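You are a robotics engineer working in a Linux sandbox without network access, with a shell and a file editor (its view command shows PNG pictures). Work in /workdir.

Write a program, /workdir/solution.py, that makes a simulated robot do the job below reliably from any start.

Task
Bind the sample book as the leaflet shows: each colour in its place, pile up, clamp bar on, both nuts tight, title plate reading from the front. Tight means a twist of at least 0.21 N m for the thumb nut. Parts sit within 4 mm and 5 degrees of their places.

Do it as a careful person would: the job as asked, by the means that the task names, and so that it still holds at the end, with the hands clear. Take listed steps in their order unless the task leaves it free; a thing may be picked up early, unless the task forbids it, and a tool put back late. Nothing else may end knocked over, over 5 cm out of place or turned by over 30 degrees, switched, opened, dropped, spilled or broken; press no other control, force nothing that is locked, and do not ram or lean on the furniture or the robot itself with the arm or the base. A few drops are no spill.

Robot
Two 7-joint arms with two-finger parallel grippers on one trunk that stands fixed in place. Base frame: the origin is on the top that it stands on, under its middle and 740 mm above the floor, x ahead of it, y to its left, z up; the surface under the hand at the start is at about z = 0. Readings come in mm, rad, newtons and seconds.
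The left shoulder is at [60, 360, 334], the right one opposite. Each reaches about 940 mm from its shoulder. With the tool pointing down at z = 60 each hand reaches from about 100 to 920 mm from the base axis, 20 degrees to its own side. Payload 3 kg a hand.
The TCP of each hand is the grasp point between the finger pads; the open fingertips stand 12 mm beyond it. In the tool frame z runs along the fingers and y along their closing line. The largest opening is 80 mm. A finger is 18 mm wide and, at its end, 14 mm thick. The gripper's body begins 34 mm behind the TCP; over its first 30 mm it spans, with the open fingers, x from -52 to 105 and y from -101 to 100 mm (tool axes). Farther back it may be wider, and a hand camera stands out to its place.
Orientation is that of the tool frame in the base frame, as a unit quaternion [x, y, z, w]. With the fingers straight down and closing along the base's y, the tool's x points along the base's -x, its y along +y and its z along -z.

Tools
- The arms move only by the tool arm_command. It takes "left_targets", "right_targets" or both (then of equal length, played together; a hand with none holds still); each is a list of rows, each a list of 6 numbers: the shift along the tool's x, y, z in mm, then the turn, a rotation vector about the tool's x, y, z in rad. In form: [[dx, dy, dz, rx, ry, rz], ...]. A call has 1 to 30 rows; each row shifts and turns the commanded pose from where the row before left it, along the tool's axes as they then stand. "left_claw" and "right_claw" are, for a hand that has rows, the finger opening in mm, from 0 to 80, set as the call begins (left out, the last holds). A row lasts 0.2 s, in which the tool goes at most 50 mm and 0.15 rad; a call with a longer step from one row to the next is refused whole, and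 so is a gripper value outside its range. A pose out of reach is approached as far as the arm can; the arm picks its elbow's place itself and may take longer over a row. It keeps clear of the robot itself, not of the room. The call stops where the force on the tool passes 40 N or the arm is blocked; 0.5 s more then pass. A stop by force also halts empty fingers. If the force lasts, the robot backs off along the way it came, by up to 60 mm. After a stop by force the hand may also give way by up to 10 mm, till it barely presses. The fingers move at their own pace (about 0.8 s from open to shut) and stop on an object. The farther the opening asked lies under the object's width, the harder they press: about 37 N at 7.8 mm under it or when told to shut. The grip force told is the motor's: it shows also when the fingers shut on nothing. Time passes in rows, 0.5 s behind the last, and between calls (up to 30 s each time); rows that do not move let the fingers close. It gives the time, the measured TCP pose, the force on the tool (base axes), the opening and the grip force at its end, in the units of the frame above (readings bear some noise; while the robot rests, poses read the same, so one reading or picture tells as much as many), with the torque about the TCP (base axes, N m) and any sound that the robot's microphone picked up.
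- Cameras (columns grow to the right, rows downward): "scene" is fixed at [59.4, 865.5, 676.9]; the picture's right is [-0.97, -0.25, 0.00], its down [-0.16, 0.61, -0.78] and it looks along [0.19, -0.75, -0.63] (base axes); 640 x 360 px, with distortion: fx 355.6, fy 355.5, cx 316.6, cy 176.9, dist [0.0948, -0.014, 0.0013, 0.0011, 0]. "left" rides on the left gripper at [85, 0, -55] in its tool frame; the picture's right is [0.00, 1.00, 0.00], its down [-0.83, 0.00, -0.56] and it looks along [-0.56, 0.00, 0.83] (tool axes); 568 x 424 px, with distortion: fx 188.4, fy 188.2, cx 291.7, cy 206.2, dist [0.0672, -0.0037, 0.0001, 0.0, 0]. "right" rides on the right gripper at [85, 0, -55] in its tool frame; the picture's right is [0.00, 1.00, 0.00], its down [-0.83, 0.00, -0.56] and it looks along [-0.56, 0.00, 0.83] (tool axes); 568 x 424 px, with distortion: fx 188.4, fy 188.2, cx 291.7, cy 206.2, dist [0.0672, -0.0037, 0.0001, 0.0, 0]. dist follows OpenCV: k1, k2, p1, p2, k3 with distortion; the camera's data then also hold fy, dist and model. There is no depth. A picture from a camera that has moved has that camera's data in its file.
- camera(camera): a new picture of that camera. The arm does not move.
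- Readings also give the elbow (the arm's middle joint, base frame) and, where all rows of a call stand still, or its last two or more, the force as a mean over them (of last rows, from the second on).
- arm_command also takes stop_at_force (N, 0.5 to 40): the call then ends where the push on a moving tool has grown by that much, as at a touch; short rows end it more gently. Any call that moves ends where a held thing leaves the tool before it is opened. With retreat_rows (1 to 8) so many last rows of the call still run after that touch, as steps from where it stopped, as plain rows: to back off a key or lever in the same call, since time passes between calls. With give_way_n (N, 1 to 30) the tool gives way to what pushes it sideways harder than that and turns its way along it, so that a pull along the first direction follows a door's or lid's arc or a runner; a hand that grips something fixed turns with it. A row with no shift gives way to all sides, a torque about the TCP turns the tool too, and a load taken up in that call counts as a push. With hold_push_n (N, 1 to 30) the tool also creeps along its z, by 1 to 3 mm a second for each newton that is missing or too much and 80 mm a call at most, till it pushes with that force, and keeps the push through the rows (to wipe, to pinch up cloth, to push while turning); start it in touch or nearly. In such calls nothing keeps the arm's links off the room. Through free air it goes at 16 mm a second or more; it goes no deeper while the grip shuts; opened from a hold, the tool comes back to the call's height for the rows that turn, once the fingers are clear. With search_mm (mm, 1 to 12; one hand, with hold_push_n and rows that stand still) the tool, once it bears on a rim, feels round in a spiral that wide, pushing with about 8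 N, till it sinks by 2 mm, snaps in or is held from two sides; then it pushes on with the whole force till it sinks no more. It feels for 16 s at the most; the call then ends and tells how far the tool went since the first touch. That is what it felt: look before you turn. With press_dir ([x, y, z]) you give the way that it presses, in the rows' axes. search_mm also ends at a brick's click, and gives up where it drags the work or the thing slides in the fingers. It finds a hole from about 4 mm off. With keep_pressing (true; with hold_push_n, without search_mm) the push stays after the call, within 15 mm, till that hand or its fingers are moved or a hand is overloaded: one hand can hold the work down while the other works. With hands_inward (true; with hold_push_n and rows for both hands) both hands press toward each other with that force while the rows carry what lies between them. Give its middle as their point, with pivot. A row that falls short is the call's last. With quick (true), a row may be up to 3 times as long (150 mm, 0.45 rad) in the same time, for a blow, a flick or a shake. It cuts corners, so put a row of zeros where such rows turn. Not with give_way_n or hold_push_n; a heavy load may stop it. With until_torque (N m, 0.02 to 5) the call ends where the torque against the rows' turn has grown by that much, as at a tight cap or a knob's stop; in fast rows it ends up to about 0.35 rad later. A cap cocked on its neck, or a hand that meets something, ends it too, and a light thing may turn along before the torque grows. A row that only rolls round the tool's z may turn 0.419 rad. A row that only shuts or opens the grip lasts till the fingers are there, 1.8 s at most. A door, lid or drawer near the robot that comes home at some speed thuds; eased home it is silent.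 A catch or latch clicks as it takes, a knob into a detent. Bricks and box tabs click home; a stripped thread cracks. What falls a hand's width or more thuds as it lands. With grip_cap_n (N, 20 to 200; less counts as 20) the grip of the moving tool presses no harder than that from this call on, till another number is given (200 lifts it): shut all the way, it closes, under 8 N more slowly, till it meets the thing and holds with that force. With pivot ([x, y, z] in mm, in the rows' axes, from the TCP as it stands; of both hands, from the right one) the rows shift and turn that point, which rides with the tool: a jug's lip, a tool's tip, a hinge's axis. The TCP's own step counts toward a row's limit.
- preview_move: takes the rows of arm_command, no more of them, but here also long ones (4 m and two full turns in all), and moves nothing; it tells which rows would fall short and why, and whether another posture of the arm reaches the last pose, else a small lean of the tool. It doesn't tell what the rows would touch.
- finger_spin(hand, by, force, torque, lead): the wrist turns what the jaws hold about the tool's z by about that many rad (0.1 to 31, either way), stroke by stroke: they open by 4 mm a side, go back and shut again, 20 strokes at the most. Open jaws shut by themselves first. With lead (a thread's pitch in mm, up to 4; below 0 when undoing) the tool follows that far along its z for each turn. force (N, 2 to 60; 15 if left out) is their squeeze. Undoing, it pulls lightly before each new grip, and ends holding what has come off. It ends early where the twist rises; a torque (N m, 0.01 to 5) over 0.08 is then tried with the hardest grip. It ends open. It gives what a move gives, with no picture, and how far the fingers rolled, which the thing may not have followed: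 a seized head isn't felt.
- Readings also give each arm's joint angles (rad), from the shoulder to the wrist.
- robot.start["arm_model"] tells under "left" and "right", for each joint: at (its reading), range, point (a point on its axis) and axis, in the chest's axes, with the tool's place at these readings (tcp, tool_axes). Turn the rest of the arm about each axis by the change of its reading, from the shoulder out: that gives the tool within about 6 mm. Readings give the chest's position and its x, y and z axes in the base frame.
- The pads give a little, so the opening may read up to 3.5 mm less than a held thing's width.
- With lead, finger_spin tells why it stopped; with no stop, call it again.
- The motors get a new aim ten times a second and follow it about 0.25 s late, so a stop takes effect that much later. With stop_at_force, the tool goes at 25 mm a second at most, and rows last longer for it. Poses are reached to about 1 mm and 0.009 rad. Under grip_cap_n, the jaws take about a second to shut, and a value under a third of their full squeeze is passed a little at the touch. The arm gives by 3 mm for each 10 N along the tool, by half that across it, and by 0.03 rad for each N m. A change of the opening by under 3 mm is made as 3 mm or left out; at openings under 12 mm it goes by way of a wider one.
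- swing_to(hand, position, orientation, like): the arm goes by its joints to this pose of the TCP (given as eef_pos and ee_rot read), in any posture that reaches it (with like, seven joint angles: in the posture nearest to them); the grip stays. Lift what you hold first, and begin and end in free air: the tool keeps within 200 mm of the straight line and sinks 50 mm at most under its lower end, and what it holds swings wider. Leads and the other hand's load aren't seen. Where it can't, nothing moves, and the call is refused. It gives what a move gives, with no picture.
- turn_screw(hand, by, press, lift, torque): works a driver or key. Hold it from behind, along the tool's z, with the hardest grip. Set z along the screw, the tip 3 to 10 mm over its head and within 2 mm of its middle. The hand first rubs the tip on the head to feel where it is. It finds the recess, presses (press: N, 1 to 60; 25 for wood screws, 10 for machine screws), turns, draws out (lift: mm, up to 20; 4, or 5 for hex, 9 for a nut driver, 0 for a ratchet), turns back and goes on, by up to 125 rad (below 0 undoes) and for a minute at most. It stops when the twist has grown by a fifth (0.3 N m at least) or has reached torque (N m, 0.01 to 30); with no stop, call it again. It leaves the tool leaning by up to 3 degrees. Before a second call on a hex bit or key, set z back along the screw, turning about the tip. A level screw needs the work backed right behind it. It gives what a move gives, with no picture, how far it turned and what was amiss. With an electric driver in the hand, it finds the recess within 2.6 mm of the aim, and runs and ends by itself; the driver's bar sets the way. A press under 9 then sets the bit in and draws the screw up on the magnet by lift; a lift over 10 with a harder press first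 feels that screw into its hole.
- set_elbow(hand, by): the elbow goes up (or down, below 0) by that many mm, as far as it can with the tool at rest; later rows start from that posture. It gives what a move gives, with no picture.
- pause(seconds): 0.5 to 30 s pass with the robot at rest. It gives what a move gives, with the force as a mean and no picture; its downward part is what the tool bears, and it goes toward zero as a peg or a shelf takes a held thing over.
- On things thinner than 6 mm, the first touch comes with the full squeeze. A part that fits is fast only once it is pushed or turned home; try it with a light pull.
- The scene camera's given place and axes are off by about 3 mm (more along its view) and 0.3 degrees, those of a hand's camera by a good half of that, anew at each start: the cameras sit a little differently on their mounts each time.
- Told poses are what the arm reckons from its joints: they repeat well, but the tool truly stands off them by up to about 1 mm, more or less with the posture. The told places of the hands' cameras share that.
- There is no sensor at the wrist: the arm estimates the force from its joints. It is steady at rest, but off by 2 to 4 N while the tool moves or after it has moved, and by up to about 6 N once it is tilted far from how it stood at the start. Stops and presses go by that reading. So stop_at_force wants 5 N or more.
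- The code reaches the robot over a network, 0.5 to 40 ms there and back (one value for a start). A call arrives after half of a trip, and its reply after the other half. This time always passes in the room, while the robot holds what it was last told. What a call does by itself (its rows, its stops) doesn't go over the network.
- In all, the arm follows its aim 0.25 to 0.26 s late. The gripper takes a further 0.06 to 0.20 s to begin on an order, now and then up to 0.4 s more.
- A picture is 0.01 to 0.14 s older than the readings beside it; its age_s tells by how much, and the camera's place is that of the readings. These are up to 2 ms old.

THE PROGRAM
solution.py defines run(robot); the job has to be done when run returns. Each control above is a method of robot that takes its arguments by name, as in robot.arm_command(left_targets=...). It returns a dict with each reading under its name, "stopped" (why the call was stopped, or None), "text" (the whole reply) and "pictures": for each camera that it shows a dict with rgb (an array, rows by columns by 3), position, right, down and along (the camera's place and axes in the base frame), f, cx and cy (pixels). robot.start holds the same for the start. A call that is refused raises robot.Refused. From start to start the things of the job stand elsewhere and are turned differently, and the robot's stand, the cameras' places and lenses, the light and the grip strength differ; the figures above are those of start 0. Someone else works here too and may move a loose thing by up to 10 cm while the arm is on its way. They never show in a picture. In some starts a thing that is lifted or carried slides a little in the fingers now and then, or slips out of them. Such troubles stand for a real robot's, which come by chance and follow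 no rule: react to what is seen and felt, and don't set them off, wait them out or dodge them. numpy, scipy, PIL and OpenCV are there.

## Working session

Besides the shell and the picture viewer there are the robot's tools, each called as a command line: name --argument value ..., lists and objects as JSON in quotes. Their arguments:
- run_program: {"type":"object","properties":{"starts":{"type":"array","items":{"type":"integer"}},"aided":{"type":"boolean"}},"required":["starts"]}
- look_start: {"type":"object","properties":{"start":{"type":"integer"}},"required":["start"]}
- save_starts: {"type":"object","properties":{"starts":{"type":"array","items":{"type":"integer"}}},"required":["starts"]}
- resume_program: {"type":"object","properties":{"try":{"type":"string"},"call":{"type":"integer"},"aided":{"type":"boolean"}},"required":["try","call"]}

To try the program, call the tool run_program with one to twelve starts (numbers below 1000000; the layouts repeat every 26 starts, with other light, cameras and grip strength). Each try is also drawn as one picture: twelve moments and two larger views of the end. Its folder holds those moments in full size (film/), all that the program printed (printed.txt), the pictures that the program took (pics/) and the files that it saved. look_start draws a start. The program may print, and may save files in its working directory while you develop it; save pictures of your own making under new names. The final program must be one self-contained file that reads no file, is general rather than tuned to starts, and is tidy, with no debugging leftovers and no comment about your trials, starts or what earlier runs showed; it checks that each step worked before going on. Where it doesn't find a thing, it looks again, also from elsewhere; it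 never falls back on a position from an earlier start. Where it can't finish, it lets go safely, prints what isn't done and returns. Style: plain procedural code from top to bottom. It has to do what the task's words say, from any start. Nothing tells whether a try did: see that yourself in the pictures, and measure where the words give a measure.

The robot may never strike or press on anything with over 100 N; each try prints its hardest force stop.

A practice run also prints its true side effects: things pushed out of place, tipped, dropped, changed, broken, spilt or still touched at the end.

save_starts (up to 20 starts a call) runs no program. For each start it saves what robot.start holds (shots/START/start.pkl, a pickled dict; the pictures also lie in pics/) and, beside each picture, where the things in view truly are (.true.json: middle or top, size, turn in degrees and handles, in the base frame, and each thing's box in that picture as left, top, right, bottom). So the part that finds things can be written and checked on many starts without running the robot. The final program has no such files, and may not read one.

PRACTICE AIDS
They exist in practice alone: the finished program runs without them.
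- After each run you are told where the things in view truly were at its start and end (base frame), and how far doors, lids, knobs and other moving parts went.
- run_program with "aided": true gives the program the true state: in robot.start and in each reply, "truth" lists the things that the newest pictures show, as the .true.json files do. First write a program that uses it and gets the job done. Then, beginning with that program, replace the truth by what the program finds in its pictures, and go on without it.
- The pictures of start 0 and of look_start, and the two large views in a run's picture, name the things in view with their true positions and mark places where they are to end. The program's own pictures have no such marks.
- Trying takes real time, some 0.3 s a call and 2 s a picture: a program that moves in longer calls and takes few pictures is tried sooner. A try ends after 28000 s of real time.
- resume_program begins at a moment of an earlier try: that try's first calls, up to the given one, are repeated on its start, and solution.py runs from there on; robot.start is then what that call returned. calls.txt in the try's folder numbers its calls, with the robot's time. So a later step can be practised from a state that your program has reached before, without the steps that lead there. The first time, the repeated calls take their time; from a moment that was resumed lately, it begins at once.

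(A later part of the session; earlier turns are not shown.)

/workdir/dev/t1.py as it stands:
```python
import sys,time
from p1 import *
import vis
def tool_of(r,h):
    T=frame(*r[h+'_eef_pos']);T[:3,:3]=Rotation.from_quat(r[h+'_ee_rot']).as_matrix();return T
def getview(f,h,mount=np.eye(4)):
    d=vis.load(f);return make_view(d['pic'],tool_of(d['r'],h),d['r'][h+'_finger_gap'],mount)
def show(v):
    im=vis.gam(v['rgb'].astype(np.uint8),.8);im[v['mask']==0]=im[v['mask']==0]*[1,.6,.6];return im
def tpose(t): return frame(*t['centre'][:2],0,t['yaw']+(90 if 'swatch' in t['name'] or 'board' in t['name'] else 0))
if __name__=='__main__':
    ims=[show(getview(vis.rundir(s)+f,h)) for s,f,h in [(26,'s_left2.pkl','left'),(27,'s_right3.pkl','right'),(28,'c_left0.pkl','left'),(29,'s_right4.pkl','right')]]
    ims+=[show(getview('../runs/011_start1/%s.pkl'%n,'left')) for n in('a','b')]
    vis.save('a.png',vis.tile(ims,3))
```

```bash
cd /workdir; cat dev/p1.py
```

```text
"""Bind the sample book: ten swatches, the clamp bar, two thumb nuts, the title plate.

Lengths are in mm and angles in degrees. A pose is a 4 x 4 matrix in the base frame.
A part's own frame lies in the middle of its underside, with x along its length
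(toward a swatch's head, or the way that the title reads) and z up.
"""
import contextlib
import itertools

import cv2
import numpy as np
from scipy.optimize import least_squares
from scipy.spatial.transform import Rotation

# ---------------------------------------------------------------- the kit

BOARD_TOP = 10.0
POST_X = 87.6
POSTS = ((-57, 79), (-29, 66), (29, 66), (57, 79))      # y on the board, height of the tip
POST_TOP = 79.0
BAR_SEAT = BOARD_TOP + 45.5
TIGHT = 0.21                                            # N m
NUT_MIDDLE, NUT_HEAD = (0, 0, 7.5), (0, 0, 10)          # the head is 10 thick and stands on a collar
HEAD_COLOUR = (0.28, 0.28, 0.29)
BACKING_COLOUR = (0.12, 0.12, 0.12)
BRIGHTER = np.full(3, 0.58)
OFF_BOARD = (0.6, 0.15, -0.3)                           # brighter and less blue

# The leaflet's steps in their order: name, length, colour against the table, pile, layer.
SWATCHES = (
    ("brown", 160, (0.51, 0.36, 0.25), -43, 0), ("grey", 160, (0.51, 0.51, 0.52), 43, 0),
    ("blue", 138, (0.26, 0.37, 0.63), -43, 1), ("red", 138, (0.69, 0.25, 0.23), 43, 1),
    ("orange", 116, (0.92, 0.47, 0.20), -43, 2), ("beige", 116, (0.92, 0.80, 0.58), 43, 2),
    ("purple", 94, (0.46, 0.29, 0.56), -43, 3), ("green", 94, (0.32, 0.50, 0.36), 43, 3),
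    ("yellow", 72, (0.92, 0.76, 0.21), -43, 4), ("black", 72, (0.21, 0.21, 0.22), 43, 4),
)
# Each part: its kind, size, colour, holes (x, y), and place on the board (x, y, z, yaw).
PARTS = {name + " swatch": dict(kind="swatch", size=(length, 55, 9), colour=colour,
                                holes=[(length / 2 - 12, y) for y in (-14, 14)],
                                place=(POST_X + 12 - length / 2, pile, BOARD_TOP + 9 * layer, 0))
         for name, length, colour, pile, layer in SWATCHES}
PARTS["clamp bar"] = dict(kind="bar", size=(170, 24, 10), holes=[(y, 0) for y, _ in POSTS],
                          place=(POST_X, 0, BAR_SEAT, 90))
for _name, _y in (("first nut", -57), ("second nut", 57)):
    PARTS[_name] = dict(kind="nut", size=(27, 27, 15), holes=[(0, 0)],
                        place=(POST_X, _y, BAR_SEAT + 10, 0))
PARTS["title plate"] = dict(kind="plate", size=(120, 24, 13), holes=[], place=(-86.2, 0, BOARD_TOP, -90))
BOARD = dict(kind="board", size=(220, 190, BOARD_TOP), colour=(0.35, 0.39, 0.47), holes=[])

# The title as it reads, in cells of 1 x 2 mm.
TITLE = (
    ".######..#####...####..######..###...###...####.######.....#####..#####..###....#####.###.#########..#####..",
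    ".###.##.###.###.######.###.##.#####.#####.#####..####.....##############.###...######.###.#################.",
    ".###.##.###.###.##..##.######.#####.#####.######..###.....###.######.###.###...###.######.##########.###....",
    ".###.##.###.###.##..##.######.###########.######..###.....###....###.###.###...###.######.#########...####..",
    ".###.##.###.###.##..##.###.##.###.###.###.######..###.....###.######.###.###...###.##.###.######.######.###.",
    ".######..######.######.###.##.###.###.###.######..###.....#######.######.####..######.######.###.###.######.",
    "..####....###....####...##.##..#...#...#..##..##..##........###....####..#####..####....###...##.##...####..",
)
LEAFLET_UP = np.array([0.454, 0, 0.891])                # up along its leaning face
SHOULDER = {"left": np.array([60.0, 360, 334]), "right": np.array([60.0, -360, 334])}
SIDE = {"left": 1, "right": -1}


# ---------------------------------------------------------------- geometry

def frame(x=0.0, y=0.0, z=0.0, yaw=0.0):
    c, s = np.cos(np.radians(yaw)), np.sin(np.radians(yaw))
    return np.array([[c, -s, 0, x], [s, c, 0, y], [0, 0, 1, z], [0, 0, 0, 1.0]])


def nudge(step):
    """The pose change of a shift (mm) and a rotation vector (degrees)."""
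    pose = frame(*step[:3])
    pose[:3, :3] = cv2.Rodrigues(np.radians(np.array(step[3:], float)))[0]
    return pose


def tool_pose(point, yaw, lean=0.0):
    """Fingers down, with the camera behind them as seen along yaw; a lean lifts the camera."""
    return frame(*point, yaw) @ nudge([0, 0, 0, 0, 180 + lean, 0])


def inverse(pose):
    return np.linalg.inv(pose)


def moved(pose, points):
    return np.asarray(points, float) @ pose[:3, :3].T + pose[:3, 3]


def yaw_of(pose):
    return np.degrees(np.arctan2(-pose[0, 1], pose[1, 1]))


def tilt_of(pose):
    return np.degrees(np.arccos(np.clip(pose[2, 2], -1, 1)))


def wrap(angle, low=-180):
    return (angle - low) % 360 + low


def lattice(xs, ys, zs=(0,)):
    return np.array(list(itertools.product(xs, ys, zs)), float)


def ring(radius, count, centre=(0, 0)):
    angles = np.arange(count) * 2 * np.pi / count
    return np.stack([centre[0] + radius * np.cos(angles), centre[1] + radius * np.sin(angles), 0 * angles], 1)


def finger_boxes(gap):
    """Both fingers as boxes in the tool frame, each x0, x1, y0, y1, z0, z1."""
    return [(-half, half, *sorted((side * gap / 2, side * (gap / 2 + thick))), z0, z1) for side in (1, -1)
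            for half, thick, z0, z1 in ((9, 14.5, -4, 12), (10, 21, -18, -4), (11, 27, -34, -18))]


def box_corners(box):
    return lattice(box[0:2], box[2:4], box[4:6])


def part_box(part, margin=0.0):
    length, width, height = part["size"]
    return -length / 2 - margin, length / 2 + margin, -width / 2 - margin, width / 2 + margin, 0, height


# ---------------------------------------------------------------- pictures

def project(view, points):
    """Pixels of base-frame points; those that the lens cannot show land far outside."""
    local = (points - view["pose"][:3, 3]) @ view["pose"][:3, :3]
    depth = np.maximum(local[..., 2], 1e-3)
    x, y = local[..., 0] / depth, local[..., 1] / depth
    k1, k2, p1, p2, k3 = view["dist"]
    r2 = np.minimum(x * x + y * y, 6)
    gain = 1 + r2 * (k1 + r2 * (k2 + r2 * k3))
    u = view["f"] * (x * gain + 2 * p1 * x * y + p2 * (r2 + 2 * x * x)) + view["cx"]
    v = view["fy"] * (y * gain + 2 * p2 * x * y + p1 * (r2 + 2 * y * y)) + view["cy"]
    return np.clip(np.stack([u, v], -1), -5000, 5000)


def sample(image, pixels, how=cv2.INTER_LINEAR):
    """The image's values at a list or a table of pixels; zero outside."""
    table = pixels.astype(np.float32)
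    if table.ndim == 2:
        return cv2.remap(image, table[None], None, how)[0]
    return cv2.remap(image, table, None, how)


def hide(view, points, margin=3):
    """The view with whatever lies behind the hull of these points left out."""
    points = np.vstack([points + (np.roll(points, k, 0) - points) * t for k in (1, 2, 3, 4) for t in (0, 0.3, 0.6)])
    points = points[(points - view["pose"][:3, 3]) @ view["pose"][:3, 2] > 5]
    mask = view["mask"].copy()
    if len(points) > 2:
        hull = cv2.convexHull(project(view, points).round().astype(np.int32))
        cv2.fillConvexPoly(mask, hull, 0)
        cv2.polylines(mask, [hull], True, 0, 2 * margin + 1)
    return dict(view, mask=mask)


def make_view(picture, tool, gap, mount):
    """A hand camera's picture with its pose put right by mount, and the gripper masked."""
    told = frame(*picture["position"])
    told[:3, :3] = np.column_stack([picture["right"], picture["down"], picture["along"]])
    view = {key: picture[key] for key in ("f", "fy", "cx", "cy", "dist")}
    view.update(told=told, pose=told @ mount, tool=tool,
                rgb=cv2.GaussianBlur(picture["rgb"].astype(np.float32), (0, 0), 0.6),
                mask=np.zeros(picture["rgb"].shape[:2], np.uint8))
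    body = project(view, moved(tool, [[22, 0, -34]]))[0, 1]
    view["mask"][4:int(body), 4:-4] = 1
    for box in finger_boxes(gap):
        view = hide(view, moved(tool, box_corners(box)), 2)
    return view


# ---------------------------------------------------------------- finding things

def tint_and_light(rgb):
    logs = np.log(rgb)
    return logs[..., [0, 2]] - logs[..., [1]], np.log(rgb.mean(-1))


def table_tint(views):
    """The colour cast of one camera: that of the grey table, which fills most of what it sees below."""
    tints = []
    for view in views:
        pixels = project(view, lattice(np.arange(160, 500, 15), np.arange(-450, 450, 15)))
        seen = sample(view["mask"], pixels, cv2.INTER_NEAREST) > 0
        tints.append(tint_and_light(sample(view["rgb"], pixels)[seen] + 1)[0])
    return np.median(np.vstack(tints), 0)


def ground_map(view, centre, tint):
    """The picture laid flat about a centre, with each colour told against the table around it."""
    height = 10.0
    step = float(np.clip((view["pose"][2, 3] - height) / 150, 1.2, 2.2))
    origin = np.array(centre[:2]) - 200 * step
    xs, ys = np.meshgrid(origin[0] + np.arange(400) * step, origin[1] + np.arange(400) * step)
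    points = np.dstack([xs, ys, 0 * xs + height])
    pixels = project(view, points)
    away = np.hypot(xs - view["pose"][0, 3], ys - view["pose"][1, 3]) / (view["pose"][2, 3] - height)
    seen = (sample(view["mask"], pixels, cv2.INTER_NEAREST) > 0) & (away < 2)
    hue, light = tint_and_light(sample(view["rgb"], pixels) + 1)
    hue -= tint.astype(np.float32)
    plain = seen & (np.abs(hue).max(2) < 0.09)
    level = np.percentile(light[plain], 70) if plain.sum() > 2000 else np.log(170)
    table = (plain & (np.abs(light - level + 0.1) < 0.35)).astype(np.float32)
    window = (int(90 / step),) * 2
    light -= (cv2.blur(light * table, window) + 0.02 * level) / (cv2.blur(table, window) + 0.02)
    return dict(hue=hue, light=light, seen=seen, origin=origin, step=step, eye=view["pose"][:3, 3] - [0, 0, height])


def likeness(ground, what):
    """A map from 0 to 1 of how much the ground looks like a colour or a named feature."""
    hue, light = ground["hue"], ground["light"]
    if isinstance(what, str):
        size = int(13 / ground["step"]) | 1
        paper = cv2.morphologyEx(light, cv2.MORPH_CLOSE, np.ones((size, size), np.uint8))
        grey = np.clip(2 - np.abs(hue).max(2) / 0.22, 0, 1)
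        return {"ink": np.clip((paper - light) / 0.25, 0, 1),
                "pale": np.clip((light + 0.65) / 0.3, 0, 1) * np.clip(1 - (paper - light) / 0.3, 0, 1) * grey,
                "paper": np.clip((paper + 0.3) / 0.25, 0, 1) * grey,
                "gold": np.clip((hue[..., 0] - hue[..., 1]) / 0.3, 0, 1),
                "brass": np.clip((-hue[..., 1] - 0.2) / 0.25, 0, 1) * np.clip(3 - np.abs(hue[..., 0] - 0.2) / 0.13, 0, 1)}[what]
    want_hue, want_light = tint_and_light(np.array(what, np.float32))
    strength = np.linalg.norm(want_hue)
    along = want_hue / (strength + 1e-6)
    off = hue - want_hue
    off -= (off @ along)[..., None] * along * np.float32(strength / (0.6 + strength))
    spread = 0.33 if what == HEAD_COLOUR else 0.25
    return np.exp(-0.5 * ((off ** 2).sum(2) / (0.09 + 0.04 * strength) ** 2 + ((light - want_light) / spread) ** 2))


def probes(part):
    """What tells a part: groups of (colour or feature, wanted there or not, points). The first is its core."""
    length, width, _ = part["size"]
    x, y, colour = length / 2, width / 2, part.get("colour")
    if part["kind"] == "swatch":
        return [(colour, True, lattice(np.linspace(7 - x, x - 31, 6), (-20, -7, 7, 20))),
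                (HEAD_COLOUR, True, lattice((x - 17, x - 6), (-23, 0, 23))),
                (colour, False, lattice(np.linspace(8 - x, x - 32, 4), (-y - 7, y + 7))),
                (colour, False, lattice((-x - 10,), (-18, 0, 18))),
                (HEAD_COLOUR, False, lattice((x + 10,), (-18, 0, 18))),
                ("gold", True, np.vstack([ring(4.5, 4, hole) for hole in part["holes"]]))]
    if part["kind"] == "nut":
        return [("brass", True, ring(9, 12)), ("brass", False, ring(21, 12))]
    if part["kind"] == "bar":
        return [("ink", True, lattice((x,), (0,))) for x, _ in part["holes"]] + [
            ("pale", True, lattice((-76, -68, 68, 76), (0,))),
            ("pale", True, lattice((-43, -18, -9, 0, 9, 18, 43), (-3, 3))),
            ("pale", True, lattice((-57, -29, 29, 57), (-8.5, 8.5)))]
    if part["kind"] == "plate":
        return [("ink", True, lattice(np.linspace(*ends, 6), (-4, 0, 4))) for ends in ((-50, -28), (-24, -2), (6, 26), (30, 50))] + [
            ("paper", True, lattice(np.linspace(-55, 55, 8), (-8.5, 0, 8.5))),
            ("ink", False, lattice(np.linspace(-50, 50, 8), (-9.5, 9.5))),
            ("ink", False, lattice((-57, 57), (-5, 0, 5)))]
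    margins = [lattice(np.linspace(6 - x, x - 6, 8), (8 - y, y - 8)), lattice((6 - x, 24 - x), np.linspace(-50, 50, 4))]
    return [(colour, True, np.vstack(margins)),
            (colour, False, lattice(np.linspace(-x, x, 6), (-y - 8, y + 8))),
            (colour, False, lattice((-x - 8, x + 8), np.linspace(-y, y, 6)))]


def stand(ground, part, places):
    """Poses for rows of: x and y where the middle of the part's top shows in the map,
    the height of its lowest corner, yaw, pitch and roll."""
    poses = np.tile(np.eye(4), (len(places), 1, 1))
    poses[:, :3, :3] = Rotation.from_euler("ZYX", places[:, 3:], degrees=True).as_matrix()
    rise = places[:, 2] + np.abs(poses[:, 2, :2]) @ part["size"][:2] / 2
    eye = ground["eye"]
    poses[:, :2, 3] = eye[:2] + (places[:, :2] - eye[:2]) * (1 - rise / eye[2])[:, None] - poses[:, :2, 2] * part["size"][2]
    poses[:, 2, 3] = rise
    return poses


def match(ground, part, groups, places):
    """How well each place fits the groups of (map, points): mostly by the worst group."""
    poses, eye = stand(ground, part, places).astype(np.float32), ground["eye"]
    middles = poses[:, :3, 3] + (poses[:, :3, 2] - [0, 0, 1]) * part["size"][2] - eye
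    fits = []
    for image, points in groups:
        rays = poses[:, :3, :3] @ points.T.astype(np.float32) + middles[..., None].astype(np.float32)
        spots = (rays[:, :2] / rays[:, 2:]).transpose(0, 2, 1) * np.float32(-eye[2] / ground["step"])
        fits.append(sample(image, spots + ((eye[:2] - ground["origin"]) / ground["step"]).astype(np.float32)).mean(1))
    return 0.5 * np.min(fits, 0) + 0.5 * np.prod(fits, 0) ** (1 / len(fits))


def scan(ground, part):
    """Try a part flat at every yaw wherever its core colour shows: (groups, places, scores)."""
    groups = []
    for what, wanted, points in probes(part):
        image = likeness(ground, what)
        groups.append((np.where(ground["seen"], image if wanted else 1 - image, 0.2 if wanted else 0.7).astype(np.float32), points))
    core, points = groups[0]
    size = 5 if part["kind"] == "bar" else 0.7 * part["size"][1]
    lure = cv2.blur(core, (max(1, int(size / ground["step"])),) * 2)
    lure -= 0.4 * cv2.blur(core, (int(4 * size / ground["step"]),) * 2)
    stride = max(1, round(min(part["size"][1] / 7, 11) / ground["step"])) if part["kind"] != "bar" else 2
    lure = lure[::stride, ::stride]
    rows, columns = np.unravel_index(np.argsort(-lure, None)[:400], lure.shape)
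    anchors = ground["origin"] + np.column_stack([columns, rows]) * stride * ground["step"]
    yaws = {"nut": [0], "board": np.arange(-44, 45, 4), "bar": np.arange(0, 360, 2.5)}.get(part["kind"], np.arange(0, 360, 5))
    places = np.vstack([np.column_stack([anchors - moved(frame(yaw=yaw), points.mean(0))[:2],
                                         np.tile([0, yaw, 0, 0], (len(anchors), 1))]) for yaw in yaws])
    return groups, places, np.concatenate([match(ground, part, groups, some) for some in np.array_split(places, 4)])


def search(ground, part, count=1):
    """The best few places of a part that lies flat on the table, as (score, pose)."""
    groups, places, scores = scan(ground, part)
    steps = np.zeros((125, 6))
    steps[:, [0, 1, 3]] = lattice(np.arange(-2, 3), np.arange(-2, 3), np.arange(-2, 3) * (part["kind"] != "nut"))
    found = []
    for _ in range(count + 2):
        start = place = places[scores.argmax()]
        for scale in (3, 3, 2, 2, 1):
            near = place + steps * scale
            fits = match(ground, part, groups, near)
            place = near[fits > fits.max() - 0.005].mean(0)
        found.append((float(fits.max()), stand(ground, part, place[None])[0]))
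        scores[(np.hypot(*(places[:, :2] - start[:2]).T) < 26) & (np.abs(wrap(places[:, 3] - start[3])) < 60)] = 0
    return sorted(found, key=lambda entry: -entry[0])[:count]


def search_askew(ground, part):
    """Likely poses of a part that may lie on other things and be tilted, as (score, pose)."""
    groups, places, scores = scan(ground, part)
    dice, jitter = np.random.default_rng(0), np.array([4, 4, 22, 4, 12, 10])
    for scale in (1, 1, 0.8, 0.6, 0.5, 0.4, 0.3):
        best = np.argsort(-scores)[:250]
        places = np.repeat(places[best], 24, 0) + dice.normal(size=(24 * len(best), 6)) * jitter * scale
        places[:, 2] = np.minimum(np.abs(places[:, 2]), 70)
        scores = match(ground, part, groups, places) - np.hypot(places[:, 4], places[:, 5]) / 500
    best = np.argsort(-scores)[:160:8]
    return list(zip(scores[best], stand(ground, part, places[best])))


# ---------------------------------------------------------------- fitting edges

def edges(part, eye, held=False):
    """A part's telling edges as seen from the eye: rows of point, outward direction, and the colour
    that grows outward across the edge (zero where any change of colour counts)."""
    length, width, height = part["size"]
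    kind, rows = part["kind"], []

    def add(points, outward, colour=(0, 0, 0)):
        rows.append(np.hstack([points, np.broadcast_to(outward, points.shape), np.broadcast_to(colour, points.shape)]))

    def toward(colour):
        change = np.subtract(colour, part["colour"])
        return 0.118 * change / (change @ change)       # so that a fifth of the whole change just counts

    for hole in part["holes"]:
        if kind == "swatch":
            add(ring(5.7, 12, hole) + [0, 0, height], ring(1, 12), (-0.7, -0.4, 0.6))
        else:
            add(ring(2.9 if kind == "nut" else 3.6, 12, hole) + [0, 0, height], ring(1, 12), BRIGHTER * (kind == "bar"))
    if kind == "nut":
        outward = ring(1, 36)
        points = outward * length / 2
        points[:, 2] = np.where(outward @ eye > length / 2, 4.5, height)
        add(points, outward, (-0.55, -0.25, 0.8))
        return np.vstack(rows)
    if kind == "swatch":
        add(lattice((length / 2 - 24,), np.linspace(-24, 24, 12), (height - 0.4,)), (1, 0, 0), toward(HEAD_COLOUR))
    if kind == "plate" and held:
        add(lattice((-52.7,), (-5, -3, -1, 1, 3, 5), (height,)), (-1, 0, 0), BRIGHTER)      # where the title begins
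        add(lattice((52.7,), (-4, -3, 3, 3.5), (height,)), (1, 0, 0), BRIGHTER)              # and where it ends
    for axis, sign in itertools.product((0, 1), (1, -1)):
        outward = np.eye(3)[axis] * sign
        half, span = part["size"][axis] / 2, part["size"][1 - axis] / 2 - 3
        points = outward * half + np.outer(np.linspace(-span, span, int(np.clip(span / 2, 6, 40))), np.eye(3)[1 - axis])
        facing = eye @ outward > half + 0.17 * eye[2] * (kind == "swatch")
        points[:, 2] = 0 if facing and (kind in ("swatch", "board") or kind == "plate" and held) else height
        colour = {"board": OFF_BOARD, "plate": BRIGHTER * (held - 1)}.get(kind, 0)
        if kind == "swatch" and held and facing and outward[0] < 0:
            points[:, 2], colour = 1.5, toward(BACKING_COLOUR)
        elif kind == "swatch" and not facing:
            points[:, 2] -= np.where(points[:, 0] < length / 2 - 24, 0.6, 0.2)      # rounded pile, sunk head
        add(points, outward, colour)
    return np.vstack(rows)


def find_edges(view, pose, model, reach):
    """Where the model's edges show within reach pixels: (model points, pixels, normals),
    which of the model's rows these are, and which rows were in view."""
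    points, outward = model[:, :3], model[:, 3:6]
    pixels = project(view, moved(pose, points))
    along = project(view, moved(pose, points + 0.3 * np.cross([0, 0, 1], outward))) - pixels
    along /= np.linalg.norm(along, axis=1, keepdims=True) + 1e-9
    normals = along[:, ::-1] * [1, -1]
    normals *= np.sign(((project(view, moved(pose, points + 0.3 * outward)) - pixels) * normals).sum(1))[:, None]
    offsets = np.arange(-reach - 1, reach + 1.01, 0.25)
    lines = pixels[:, None] + offsets[None, :, None] * normals[:, None]
    profiles = sum(sample(view["rgb"], lines + k * along[:, None], cv2.INTER_CUBIC) for k in (-0.6, 0.6)) / 2
    change, offsets = profiles[:, 6:] - profiles[:, :-6], offsets[3:-3]
    strength = np.where(model[:, 6:].any(1)[:, None], (change * model[:, None, 6:]).sum(2), np.linalg.norm(change, axis=2))
    peaks = (strength[:, 1:-1] >= strength[:, :-2]) & (strength[:, 1:-1] > strength[:, 2:])
    rating = peaks * strength[:, 1:-1] * np.exp(-0.5 * (offsets[1:-1] / reach) ** 2)
    best, index = rating.argmax(1) + 1, np.arange(len(points))
    a, b, c = (strength[index, best + k] for k in (-1, 0, 1))
    shift = offsets[best] + 0.25 * np.clip((a - c) / (2 * (a - 2 * b + c) - 1e-6), -1, 1)
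    found = pixels + shift[:, None] * normals
    visible = (sample(view["mask"], pixels, cv2.INTER_NEAREST) > 0) & (sample(view["mask"], found, cv2.INTER_NEAREST) > 0)
    good = visible & (rating.max(1) > 4)
    return (points[good], found[good], normals[good]), good, visible


def misses(view, pose, found):
    points, pixels, normals = found
    return ((project(view, moved(pose, points)) - pixels) * normals).sum(1)


def soften(values, scale):
    """Residuals whose squares grow only slowly beyond the scale, so that stray edges count little."""
    return np.sign(values) * np.sqrt(np.log1p((values / scale) ** 2))


def fit(view, part, guess, spread, reaches=(5, 3, 1.5, 1.5), held=False):
    """Draw a guessed pose onto the picture's edges. spread: how far each of its six numbers may be off.
    Returns the pose and the share of edges that agree with it, lengthwise or crosswise, whichever is less."""
    step, spread = np.zeros(6), np.array(spread, float)
    for reach in reaches:
        pose = guess @ nudge(step)
        model = edges(part, moved(inverse(pose), view["pose"][:3, 3]), held)
        found, good, visible = find_edges(view, pose, model, reach)
        if len(found[0]) < 12:
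            return guess, 0.0
        step = least_squares(lambda s: np.append(0.6 * soften(misses(view, guess @ nudge(s), found), reach / 4), s / spread),
                             step, method="lm", max_nfev=60).x
    pose = guess @ nudge(step)
    good[good] = np.abs(misses(view, pose, found)) < 0.8
    ends = np.abs(model[:, 3]) > 0.6
    return pose, float(min(good[rows].sum() / max(visible[rows].sum(), 0.3 * rows.sum()) for rows in (ends, ~ends)))


def lettering(view, pose):
    """How well the title shows at this pose of the plate; 1 at best."""
    letters = cv2.GaussianBlur(np.array([[cell == "#" for cell in row] for row in TITLE], np.float32), (0, 0), 0.8, sigmaY=0.4)
    letters -= cv2.blur(letters, (9, 1))
    xs, ys = np.meshgrid(np.arange(-53.5, 54), np.arange(6, -7, -2))
    pixels = project(view, moved(pose, np.dstack([xs, ys, 0 * xs + 13])))
    ink = -sample(view["rgb"], pixels).mean(2)
    seen = cv2.erode(sample(view["mask"], pixels, cv2.INTER_NEAREST), np.ones((1, 9), np.uint8)) > 0
    ink = (ink - cv2.blur(ink, (9, 1))) * seen
    return float((ink * letters).sum() / (np.linalg.norm(ink) * np.linalg.norm(letters) + 1e-6))


def by_title(view, pose):
    """The plate's pose, shifted a little to where the title shows best."""
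    return max((pose @ frame(x, y) for x, y, _ in lattice(np.arange(-4, 4.1, 0.5), (-1, 0, 1))), key=lambda near: lettering(view, near))


def fit_closely(view, part, guess, spread):
    """As fit, for a part in the fingers or in its place; the plate is judged by its title."""
    if part["kind"] != "plate":
        return fit(view, part, guess, spread, (7, 3, 1.5, 1.5), True)
    pose = fit(view, part, by_title(view, guess), spread, (3, 1.5, 1.5), True)[0]
    return pose, 1.1 * lettering(view, pose)


def resting_nut(x, y, floor, yaw, tilt):
    """The pose of a nut that lies on a level floor with its middle over x, y, tipped toward yaw."""
    sin, cos = np.sin(np.radians(tilt)), np.cos(np.radians(tilt))
    rise = max(7 * abs(sin) + 7.5 * cos, 13.4 * abs(sin) + 2.5 * cos, 13.4 * abs(sin) - 7.5 * cos)
    return frame(x, y, floor + rise, yaw) @ nudge([0, 0, 0, 0, tilt, 0]) @ frame(z=-7.5)


def draw_nuts(eye, rays, middles, axes):
    """For many nuts at once: which rays from the eye meet the nut, and which its hole."""
    start, axes, rays = (each.astype(np.float32) for each in (eye - middles, axes, rays))
    height, square = (start * axes).sum(1)[:, None], (start * start).sum(1)[:, None]
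    rise, toward = axes @ rays.T + 1e-7, start @ rays.T

    def within(radius, far):
        off_axis = np.sqrt(np.maximum(square + far * (2 * toward + far) - (height + far * rise) ** 2, 0))
        return np.clip(0.5 + (radius - off_axis) / 1.5, 0, 1)

    nearest, cover = (height * rise - toward) / (1.00001 - rise ** 2), 0
    for radius, low, high in ((13.6, -2.5, 7.5), (7, -7.5, -2.5)):            # head and collar
        one, two = (low - height) / rise, (high - height) / rise
        cover = np.maximum(cover, within(radius, np.clip(nearest, np.minimum(one, two), np.maximum(one, two))))
    return cover, within(3.1, (np.sign(height) * 7.5 - height) / rise) * (np.abs(height) > 7.5)


def fit_nut(view, tint, near):
    """How a nut may lie near an upright pose: upright, tipped, on its rim or upside down.
    Returns (how well it matches, pose) for each of these."""
    eye, middle = view["pose"][:3, 3], moved(near, NUT_MIDDLE)
    steps = np.arange(-27, 28, 1.5)
    points = middle + np.dstack(np.meshgrid(steps, steps)) @ np.linalg.svd((middle - eye)[None])[2][1:]
    pixels = project(view, points)
    hue, light = tint_and_light(sample(view["rgb"], pixels) + 1)
    brass = likeness(dict(hue=hue - tint.astype(np.float32), light=light, step=1.5), "brass")
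    disc = cv2.getStructuringElement(cv2.MORPH_ELLIPSE, (7, 7))
    filled = cv2.morphologyEx(brass, cv2.MORPH_CLOSE, disc)
    hole = np.maximum(filled - brass, filled * np.clip(2 * cv2.morphologyEx(light, cv2.MORPH_BLACKHAT, disc) - 0.4, 0, 1))
    seen = (sample(view["mask"], pixels, cv2.INTER_NEAREST) > 0) & (np.linalg.norm(points - middle, axis=2) < 27)
    rays, filled, hole = points[seen] - eye, filled[seen], hole[seen]
    rays /= np.linalg.norm(rays, axis=1, keepdims=True)
    if filled.sum() < 120:
        return []
    sight, found = filled @ rays, []
    for tilt in (0, 38, 90, 180):
        poses = np.array([resting_nut(0, 0, near[2, 3], yaw, tilt) for yaw in (range(0, 360, 12) if tilt % 180 else (0,))])
        middles = np.tile(eye + sight * (moved(poses[0], NUT_MIDDLE)[2] - eye[2]) / sight[2], (len(poses), 1))
        for scale in (2.5, 1.5, 1, 0.5, 0.25):
            trials = (middles[:, None] + scale * lattice((-1, 0, 1), (-1, 0, 1))).reshape(-1, 3)
            cover, bore = draw_nuts(eye, rays, trials, np.repeat(poses[:, :3, 2], 9, 0))
            scores = 1 - ((cover - filled) ** 2 + 3 * (bore - hole) ** 2).sum(1).reshape(-1, 9) / max(filled.sum(), 250)
            middles = trials.reshape(-1, 9, 3)[np.arange(len(poses)), scores.argmax(1)]
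        best = scores.max(1).argmax()
        found.append((float(scores.max()), frame(*middles[best, :2]) @ poses[best]))
    return found


def calibrate(views, board):
    """How a camera truly sits on its hand, from views of the board between which the wrist has turned.
    Returns that correction and the board's pose."""
    spread = np.array([3, 3, 3, 0.3, 0.3, 0.3, 20, 20, 0.1, 0.15, 0.15, 10])
    guess, step = frame(*board[:2, 3], 0, yaw_of(board)), np.zeros(12)

    def mounted(s):
        return [dict(view, pose=view["told"] @ nudge(s[:6])) for view in views]

    for reach in (9, 5, 2.5, 1.5):
        pose = guess @ nudge(step[6:])
        found = [find_edges(view, pose, edges(BOARD, moved(inverse(pose), view["pose"][:3, 3])), reach)[0]
                 for view in mounted(step)]
        step = least_squares(lambda s: np.concatenate(
            [0.6 * soften(misses(view, guess @ nudge(s[6:]), hits), reach / 4) for view, hits in zip(mounted(s), found)]
            + [s / spread]), step, method="lm", max_nfev=120).x
    return nudge(step[:6]), guess @ nudge(step[6:])


def find_leaflet(views, board):
    """The pose of the foot of the leaflet's face, by the two dark pictures in its lowest row; None if unseen."""
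    dark = np.vstack([lattice((0,), (-152, -125, -99), (18, 34, 66, 81)), lattice((0,), (10, 28, 46), (35, 50, 65))])
    pale = np.vstack([lattice((0,), (-161, -90, -45, 85), (20, 40, 60, 80)), lattice((0,), (-145, -125, -105), (8,))])
    dark, pale = (points * [0, 1, 0] + points[:, 2:] * LEAFLET_UP for points in (dark, pale))
    feet = board[:3, 3] * [1, 1, 0] + lattice(np.arange(150, 231, 2), np.arange(-120, 121, 2))
    total, count = 0.0, 0.3
    for view in views:
        pixels = project(view, feet[:, None] + np.vstack([pale, dark]))
        seen = sample(view["mask"], pixels, cv2.INTER_NEAREST)
        light = view["rgb"].mean(2)
        darkness = np.clip(1.6 - 2 * light / cv2.dilate(light, np.ones((41, 41), np.uint8)).clip(1), 0, 1)
        total, count = total + seen * (sample(darkness, pixels) - 0.4), count + seen
    darkness = total / count
    scores = darkness[:, len(pale):].mean(1) - darkness[:, :len(pale)].mean(1)
    return frame(*feet[scores.argmax()]) if scores.max() > 0.35 else None


def leaflet_corners(foot):
    return moved(foot, [(x, y, z) for y in (-210, 210) for x, z in ((0, 0), (135, 265), (193, 0))])
```

```bash
cd /workdir; cat dev/dbg.py; cat dev/build.py; cat dev/lg.sh; ls runs | tail -20
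```

```text
# ================================================================ dev hooks
import pickle as _pk, time as _tm, traceback as _tb
_LOG = open('log.txt', 'w'); _D = {'all': [], 'n': 0, 'depth': 0, 'job': None, 'truth': {}}
def _f(x):
    if isinstance(x, np.ndarray) and x.shape == (4, 4):
        t = tilt_of(x); return '[%.1f %.1f %.1f y%.1f t%.1f]' % (*x[:3, 3], yaw_of(x), t if t < 90 else np.degrees(np.arctan2(x[2, 0], -x[2, 2])))
    if isinstance(x, np.ndarray): return str(np.round(x, 1)) if x.size < 8 else '<a>'
    if isinstance(x, dict): return ''
    if isinstance(x, (list, tuple, set)): return '(' + ','.join(_f(y) for y in x) + ')' if len(x) < 5 else '<%d>' % len(x)
    if isinstance(x, (float, np.floating)): return '%.2f' % x
    return str(x)
def _log(*a): print(' ' * _D['depth'] + ' '.join(_f(x) for x in a), file=_LOG, flush=True)
def _wrap(name, pre=False):
    f = globals()[name]
    def g(*a, **k):
        if pre: _log('>' + name, *a[1:], '#%d' % _D['n']); _D['depth'] += 1
        try: r = f(*a, **k)
        finally:
            if pre: _D['depth'] -= 1
        _log(name, *(a[1:] if not pre else ()), '->', r)
        return r
    globals()[name] = g
for _n in ['fit_part', 'take', 'put_in', 'lay_down', 'look_for', 'get_bearings', 'set_on_post', 'set_in_pocket', 'thread_on', 'tighten', 'come_round', 'draw_tight']:
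    if _n in globals(): _wrap(_n, True)
for _n in ['reach_for', 'line_up', 'sink', 'sits', 'upside_down']:
    if _n in globals(): _wrap(_n)
_travel = travel
def travel(job, hand, goal, *a, **k):
    r = _travel(job, hand, goal, *a, **k)
    if not r: _log('travel FAILED', hand, goal)
    return r
def _tr(name):
    t = _D['truth'].get(name if 'nut' not in name else 'x')
    if 'nut' in name: return [(t['centre'], t['yaw'], t['tilt']) for t in _D['all'] if 'nut' in t['name']]
    return ('truth', t['centre'], t['yaw'], t['tilt']) if t else ()
_fit = fit_closely
def fit_closely(view, part, guess, spread):
    r = _fit(view, part, guess, spread)
    if r[1] > 0.5 or spread[0] == 3:
        n = [n for n in PARTS if PARTS[n] is part][0]
        _log('fit', n, r, 'off', inverse(guess) @ r[0], *_tr(n))
    return r
_fb = fit_board
def twist_now(job, hand):
    t = job['reading'][hand + '_ft_torque'][2]; _log('twist_now', hand, '->', '%.2f/%.1f' % (t, gap_now(job, hand))); return t
def fit_board(job, view, guess, least):
    r = _fb(job, view, guess, least); _log('board', r, job['board'], *_tr('sample board')); return r
_see = see
def see(job, hand, name, centre):
    r = _see(job, hand, name, centre); _log('see', name, r, job['loose'].get(name) if r else '', *_tr(name)); return r
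_rng = np.random.default_rng(); _dropped = set()
_lu = line_up
def line_up(job, hand, name, grip):
    if _DROP and name not in _dropped and list(PARTS).index(name) > _D.get('hard', -1) and holds(job, hand, name):
        _dropped.add(name); seat = seat_for(job, name, hand, grip)
        if seat is not None and _rng.random() < _DROP:
            goal = viewing_pose(job, seat @ grip, seat)
            if _travel(job, hand, goal, (PARTS[name], inverse(grip)), without=name):
                a = _rng.uniform(0, 6.283); u = np.array([np.cos(a), np.sin(a), 0])
                p = moved(job['board'], [_rng.uniform(-130, 95), _rng.uniform(-115, 115), 0]) - (goal @ inverse(grip))[:3, 3]; p[2] = 0
                if move(job, hand, [frame(*p - 25 * u) @ goal], 30):
                    move(job, hand, [frame(*p + 10 * u) @ goal], 18, **{hand + '_claw': 80.0})
                    set_fingers(job, hand, 80); _log('INJECTED DROP', name, tool_now(job, hand) @ inverse(grip)); return None
    return _lu(job, hand, name, grip)
class _Robot:
    def __init__(s, r): s.r = r; s.start = r.start; s.Refused = r.Refused
    def __getattr__(s, n):
        f = getattr(s.r, n)
        def g(**k):
            _D['n'] += 1
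            r = f(**k)
            if n == 'camera':
                job = _D['job']; h = k['camera']
                _D['truth'] = {t['name']: t for t in r.get('truth') or []}
                _D['all'] = r.get('truth') or []
                p = dict(r['pictures'][h]); p['rgb'] = cv2.imencode('.jpg', p['rgb'], [1, 96])[1] if _JPG else p['rgb']
                _pk.dump({'pic': p, 'r': {k: v for k, v in job['reading'].items() if k not in ('pictures', 'text')}, 'truth': [t for t in r.get('truth') or [] if any(w in t['name'] for w in ('swatch', 'nut', 'bar', 'plate', 'board', 'leaflet'))], 'hand': h,
                          'job': {k: v for k, v in job.items() if k not in ('robot', 'reading')}}, open('v%04d.pkl' % _D['n'], 'wb'))
                _log('pic', _D['n'], h, tool_now(job, h))
            elif n == 'arm_command' and 'stop_at_force' in k and r['stopped'] and k['stop_at_force'] in (7, 12) and r['left_eef_pos' if 'left_targets' in k else 'right_eef_pos'][2] < 24:
                _log('touch', r['left_eef_pos' if 'left_targets' in k else 'right_eef_pos'])
            elif n == 'preview_move':
                if 'every row is in reach' not in r['text']: _log('preview:', r['text'][:170].replace('\n', ' '))
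            elif r['stopped'] and 'force on the tool changed' not in r['stopped'] or n != 'arm_command':
                _log('!!', '#%d' % _D['n'], 't%.0f' % r['clock'], r['left_eef_pos' if 'left_targets' in k else 'right_eef_pos'], (r['stopped'] or '').split(';')[0][11:200], r['text'].split('\n')[-1][:300] if n != 'arm_command' else '')
            if n != 'camera' and n != 'preview_move':
                for l in r['text'].split('\n'):
                    if 'sound' in l or 'heard' in l or 'microphone' in l: _log('!!', l[:150])
            return r
        return g
_JPG = False
_gb = get_bearings
def get_bearings(job):
    _D['job'] = job
    if _RESUME:
        st = _pk.load(open(_RESUME, 'rb')); job.update(st['job']); _D['n'] = st['n']
        job['reading'] = job['robot'].arm_command(left_targets=[[0.] * 6]); return True
    r = _gb(job); _log({k: 0 for k in job}, 'loose', len(job['loose']), 'missing', [n for n in PARTS if n not in job['loose']], job['board'], job['leaflet'])
    if r and _DROP: _D['hard'] = max([i for i, n in enumerate(PARTS) if n in job['loose'] and next(grips(job, n, job['loose'][n]), None) is None], default=-1)
    return r
_fp = fit_part
def fit_part(job, name):
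    if name in job['placed']: return 'left'
    _pk.dump({'job': {k: v for k, v in job.items() if k not in ('robot', 'reading')}, 'n': _D['n']}, open('state_%s.pkl' % name.replace(' ', '_'), 'wb'))
    if name == _STOP: raise SystemExit
    return _fp(job, name)
_run = run
def run(robot):
    try: _run(_Robot(robot))
    except SystemExit: pass
    except Exception: _log(_tb.format_exc()); print(_tb.format_exc()[-400:])
    _log('cpu', _tm.process_time())
import sys
a=dict(x.split('=',1) for x in sys.argv[1:] if '=' in x)
s=open('/workdir/dev/p1.py').read()+open('/workdir/dev/p2.py').read()
if 'final' not in sys.argv:
    if 'extra' in a: s+=open('/workdir/dev/'+a['extra']).read()
    d=open('/workdir/dev/dbg.py').read()
    if 'resume' in a:
        import base64
        d=d.replace("_pk.load(open(_RESUME, 'rb'))","_pk.loads(__import__('base64').b64decode(%r))"%base64.b64encode(open(a['resume'],'rb').read()))
    s+='\n_RESUME=%r\n_STOP=%r\n_DROP=%r\n'%(a.get('resume'),a.get('stop'),float(a.get('drop',0)))+d
compile(s,'s','exec')
open('/workdir/solution.py','w').write(s)
#!/bin/bash
# compact log view
grep -v "pic \|^ *>take\|>put_in\|>thread\|>set_\|^fit_part\|fit sample\|^ *board\|preview:\|line_up.*)$\|^ *lay_down\|free_spot" $1/log.txt | sed 's/ swatch//g; s/ from \[[^]]*\]//; s/\.00//g; s/twist_now [a-z]* ->/tw/; s/ *sink .*-> /sk /; s/; the commanded pose.*//; s/the torque grew by the amount asked/TQ/; s/ (left hand)//; s/ (right hand)//' | cut -c1-${2:-150} | awk '/^ *(tw|sk) /{printf "%s ",$2;next} /travel FAILED/{tf++; next} /^  fit /{if(nf++>0) next} !/^  fit /{nf=0} {if(tf){printf "(%d travels failed) ",tf; tf=0}; print}'
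027_start75
027_start77
027_start80
028_start75
029_start0
029_start1
029_start3
029_start4
030_start81
030_start82
030_start83
030_start84
030_start85
030_start86
030_start87
030_start88
030_start89
030_start90
030_start91
030_start92
```

```bash
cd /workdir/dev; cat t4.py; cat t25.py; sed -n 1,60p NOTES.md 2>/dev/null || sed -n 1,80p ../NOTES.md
```

```text
import sys,pickle
from p1 import *
import vis
from t1 import show,tool_of
def lv(run,n):
    d=pickle.load(open('../runs/%s/v%04d.pkl'%(run,n),'rb'));h=d['hand']
    return make_view(d['pic'],tool_of(d['r'],h),d['r'][h+'_finger_gap'],d['job']['mount'][h]),d
def draw(im,v,pts,col=(0,255,0),k=1):
    for u in project(v,pts): cv2.circle(im,(int(round((u[0]+.5)*k-.5)),int(round((u[1]+.5)*k-.5))),1,col,-1)
if __name__=='__main__':
    run=sys.argv[1];ims=[]
    for n in sys.argv[2:]:
        v,d=lv(run,int(n));ims.append(show(v))
    vis.save('a.png',vis.tile(ims,2))
from held import *
from t1 import getview,tpose
import multiprocessing as mp
def one(a):
    run,n=a; v,d=lv(run,n); t=truth_of(d,'sample board'); rng=np.random.default_rng(n)
    if t is None: return
    T=frame(*t['centre'][:2],0,t['yaw']+90)
    def err(j): e=inverse(T)@j['board']; return round(float(max(np.linalg.norm(e[:2,3]),abs(yaw_of(e)))),1)
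    job=dict(d['job']); f=find_board(job,d['hand'],v)[1]; ok=any(fit_board(job,v,f@frame(x),.7) for x in (0,-8,8)); r=err(job) if ok else None; fp=[]
    for k in range(3):
        job=dict(d['job']); g=T@frame(*rng.normal(size=2)*(6,12,25)[k],0,rng.normal()*4)
        if fit_board(job,v,g,.7) and err(job)>2.5: fp.append(err(job))
    return run[-2:],n,len(d['job']['placed']),r,fp
def lay(s):
    D=vis.rundir(s);T=vis.truth(s);M,tint,B,F=pickle.load(open(f'cache/{s}.pkl','rb'))
    R=[find_board(dict(tint=tint),h,getview(D+f's_{h}{i}.pkl',h,np.eye(4))) for i in range(5) for h in SIDE]
    E=[np.linalg.norm(p[:2,3]-T['sample board']['centre'][:2]) for _,p in R]; i=np.argmax([r[0] for r in R])
    return round(R[i][0],2),round(E[i]),round(max([r[0] for r,e in zip(R,E) if e>15],default=0),2)
A=[]
for run in sorted(glob.glob('../runs/027_*')):
    L=[int(m.group(1)) for m in re.finditer(r'pic (\d+) \w+ \[\S+ \S+ 16[45]\.\d',open(run+'/log.txt').read())]
    A+=[(run.split('/')[-1],n) for n in (L if run[-2:] in('75',) else L[::3])]
with mp.Pool(2) as P:
    R=[r for r in P.map(one,A) if r]; print(len(R),[r for r in R if r[3] is None or r[3]>2.5 or r[4]])
    print([tuple(map(float,x)) for x in P.map(lay,range(26,52))])
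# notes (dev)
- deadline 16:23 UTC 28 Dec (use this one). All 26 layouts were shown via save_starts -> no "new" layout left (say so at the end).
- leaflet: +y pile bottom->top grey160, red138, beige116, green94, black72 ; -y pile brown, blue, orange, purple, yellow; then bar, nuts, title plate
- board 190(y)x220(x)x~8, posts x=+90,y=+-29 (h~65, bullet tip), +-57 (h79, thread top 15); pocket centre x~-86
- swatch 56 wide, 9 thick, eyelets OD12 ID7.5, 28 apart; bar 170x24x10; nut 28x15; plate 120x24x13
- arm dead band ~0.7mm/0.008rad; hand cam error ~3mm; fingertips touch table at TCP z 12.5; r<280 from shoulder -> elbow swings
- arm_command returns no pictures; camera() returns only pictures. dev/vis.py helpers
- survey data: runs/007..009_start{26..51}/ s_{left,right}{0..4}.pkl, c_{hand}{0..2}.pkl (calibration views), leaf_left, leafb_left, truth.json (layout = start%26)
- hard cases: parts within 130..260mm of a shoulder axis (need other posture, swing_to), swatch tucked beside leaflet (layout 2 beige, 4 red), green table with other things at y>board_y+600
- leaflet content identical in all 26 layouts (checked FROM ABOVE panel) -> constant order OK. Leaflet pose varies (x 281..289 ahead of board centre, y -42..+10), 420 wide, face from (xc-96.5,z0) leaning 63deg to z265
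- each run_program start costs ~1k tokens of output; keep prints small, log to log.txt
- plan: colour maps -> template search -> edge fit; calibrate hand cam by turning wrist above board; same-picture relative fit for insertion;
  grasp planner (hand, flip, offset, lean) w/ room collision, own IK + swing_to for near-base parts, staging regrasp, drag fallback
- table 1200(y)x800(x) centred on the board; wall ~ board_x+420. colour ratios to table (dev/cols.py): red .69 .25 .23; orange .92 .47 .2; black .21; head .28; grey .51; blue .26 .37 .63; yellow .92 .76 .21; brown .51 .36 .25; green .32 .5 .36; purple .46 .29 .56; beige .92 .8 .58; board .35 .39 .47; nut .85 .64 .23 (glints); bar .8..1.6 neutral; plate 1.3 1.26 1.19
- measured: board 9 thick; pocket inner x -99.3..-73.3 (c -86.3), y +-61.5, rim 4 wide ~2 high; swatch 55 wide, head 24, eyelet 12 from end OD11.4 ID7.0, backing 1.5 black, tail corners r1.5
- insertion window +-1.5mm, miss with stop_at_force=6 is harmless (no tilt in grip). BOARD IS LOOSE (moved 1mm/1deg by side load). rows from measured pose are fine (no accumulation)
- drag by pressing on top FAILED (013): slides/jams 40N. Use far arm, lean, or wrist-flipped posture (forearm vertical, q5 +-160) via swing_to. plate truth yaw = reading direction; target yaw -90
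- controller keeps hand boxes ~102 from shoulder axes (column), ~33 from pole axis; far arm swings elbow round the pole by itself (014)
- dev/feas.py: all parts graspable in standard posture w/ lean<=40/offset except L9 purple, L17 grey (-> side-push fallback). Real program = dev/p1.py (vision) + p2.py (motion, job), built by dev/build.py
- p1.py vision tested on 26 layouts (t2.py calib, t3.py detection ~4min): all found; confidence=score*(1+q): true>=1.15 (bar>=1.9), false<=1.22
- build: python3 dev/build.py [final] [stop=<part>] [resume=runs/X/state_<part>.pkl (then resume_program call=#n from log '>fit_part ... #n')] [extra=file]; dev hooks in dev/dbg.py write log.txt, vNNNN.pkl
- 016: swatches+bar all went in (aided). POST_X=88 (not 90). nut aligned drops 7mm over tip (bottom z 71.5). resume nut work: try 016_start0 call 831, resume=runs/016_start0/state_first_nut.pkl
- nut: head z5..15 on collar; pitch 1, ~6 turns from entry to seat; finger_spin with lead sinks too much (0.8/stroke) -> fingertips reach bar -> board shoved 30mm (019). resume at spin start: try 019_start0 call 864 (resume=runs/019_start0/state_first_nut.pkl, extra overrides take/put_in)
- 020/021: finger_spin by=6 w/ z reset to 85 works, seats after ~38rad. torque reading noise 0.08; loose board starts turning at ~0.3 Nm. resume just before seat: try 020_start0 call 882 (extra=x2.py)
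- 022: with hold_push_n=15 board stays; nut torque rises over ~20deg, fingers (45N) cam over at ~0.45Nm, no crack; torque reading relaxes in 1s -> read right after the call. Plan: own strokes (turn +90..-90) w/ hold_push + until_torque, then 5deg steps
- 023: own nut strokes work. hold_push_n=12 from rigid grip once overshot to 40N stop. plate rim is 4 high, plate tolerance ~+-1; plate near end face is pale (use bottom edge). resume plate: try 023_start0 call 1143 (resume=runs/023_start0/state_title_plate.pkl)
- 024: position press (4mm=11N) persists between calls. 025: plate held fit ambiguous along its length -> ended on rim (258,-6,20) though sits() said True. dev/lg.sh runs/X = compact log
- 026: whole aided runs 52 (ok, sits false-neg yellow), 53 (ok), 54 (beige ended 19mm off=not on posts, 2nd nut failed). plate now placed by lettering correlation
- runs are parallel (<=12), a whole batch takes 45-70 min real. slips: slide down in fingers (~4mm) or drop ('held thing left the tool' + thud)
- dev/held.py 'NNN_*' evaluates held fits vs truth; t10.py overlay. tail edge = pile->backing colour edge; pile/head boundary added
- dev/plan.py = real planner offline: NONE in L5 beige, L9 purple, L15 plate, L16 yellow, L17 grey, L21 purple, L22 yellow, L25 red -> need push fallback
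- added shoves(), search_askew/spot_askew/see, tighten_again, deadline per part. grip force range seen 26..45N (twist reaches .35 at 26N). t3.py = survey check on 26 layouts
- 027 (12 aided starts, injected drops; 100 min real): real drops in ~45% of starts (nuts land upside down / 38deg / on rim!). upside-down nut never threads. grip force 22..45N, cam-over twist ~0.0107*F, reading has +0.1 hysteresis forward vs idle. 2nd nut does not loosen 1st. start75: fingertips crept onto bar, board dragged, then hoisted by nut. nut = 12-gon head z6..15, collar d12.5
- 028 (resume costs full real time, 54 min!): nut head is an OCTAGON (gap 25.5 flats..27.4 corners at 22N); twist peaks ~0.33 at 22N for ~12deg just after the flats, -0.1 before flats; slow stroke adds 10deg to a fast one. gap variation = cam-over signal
```

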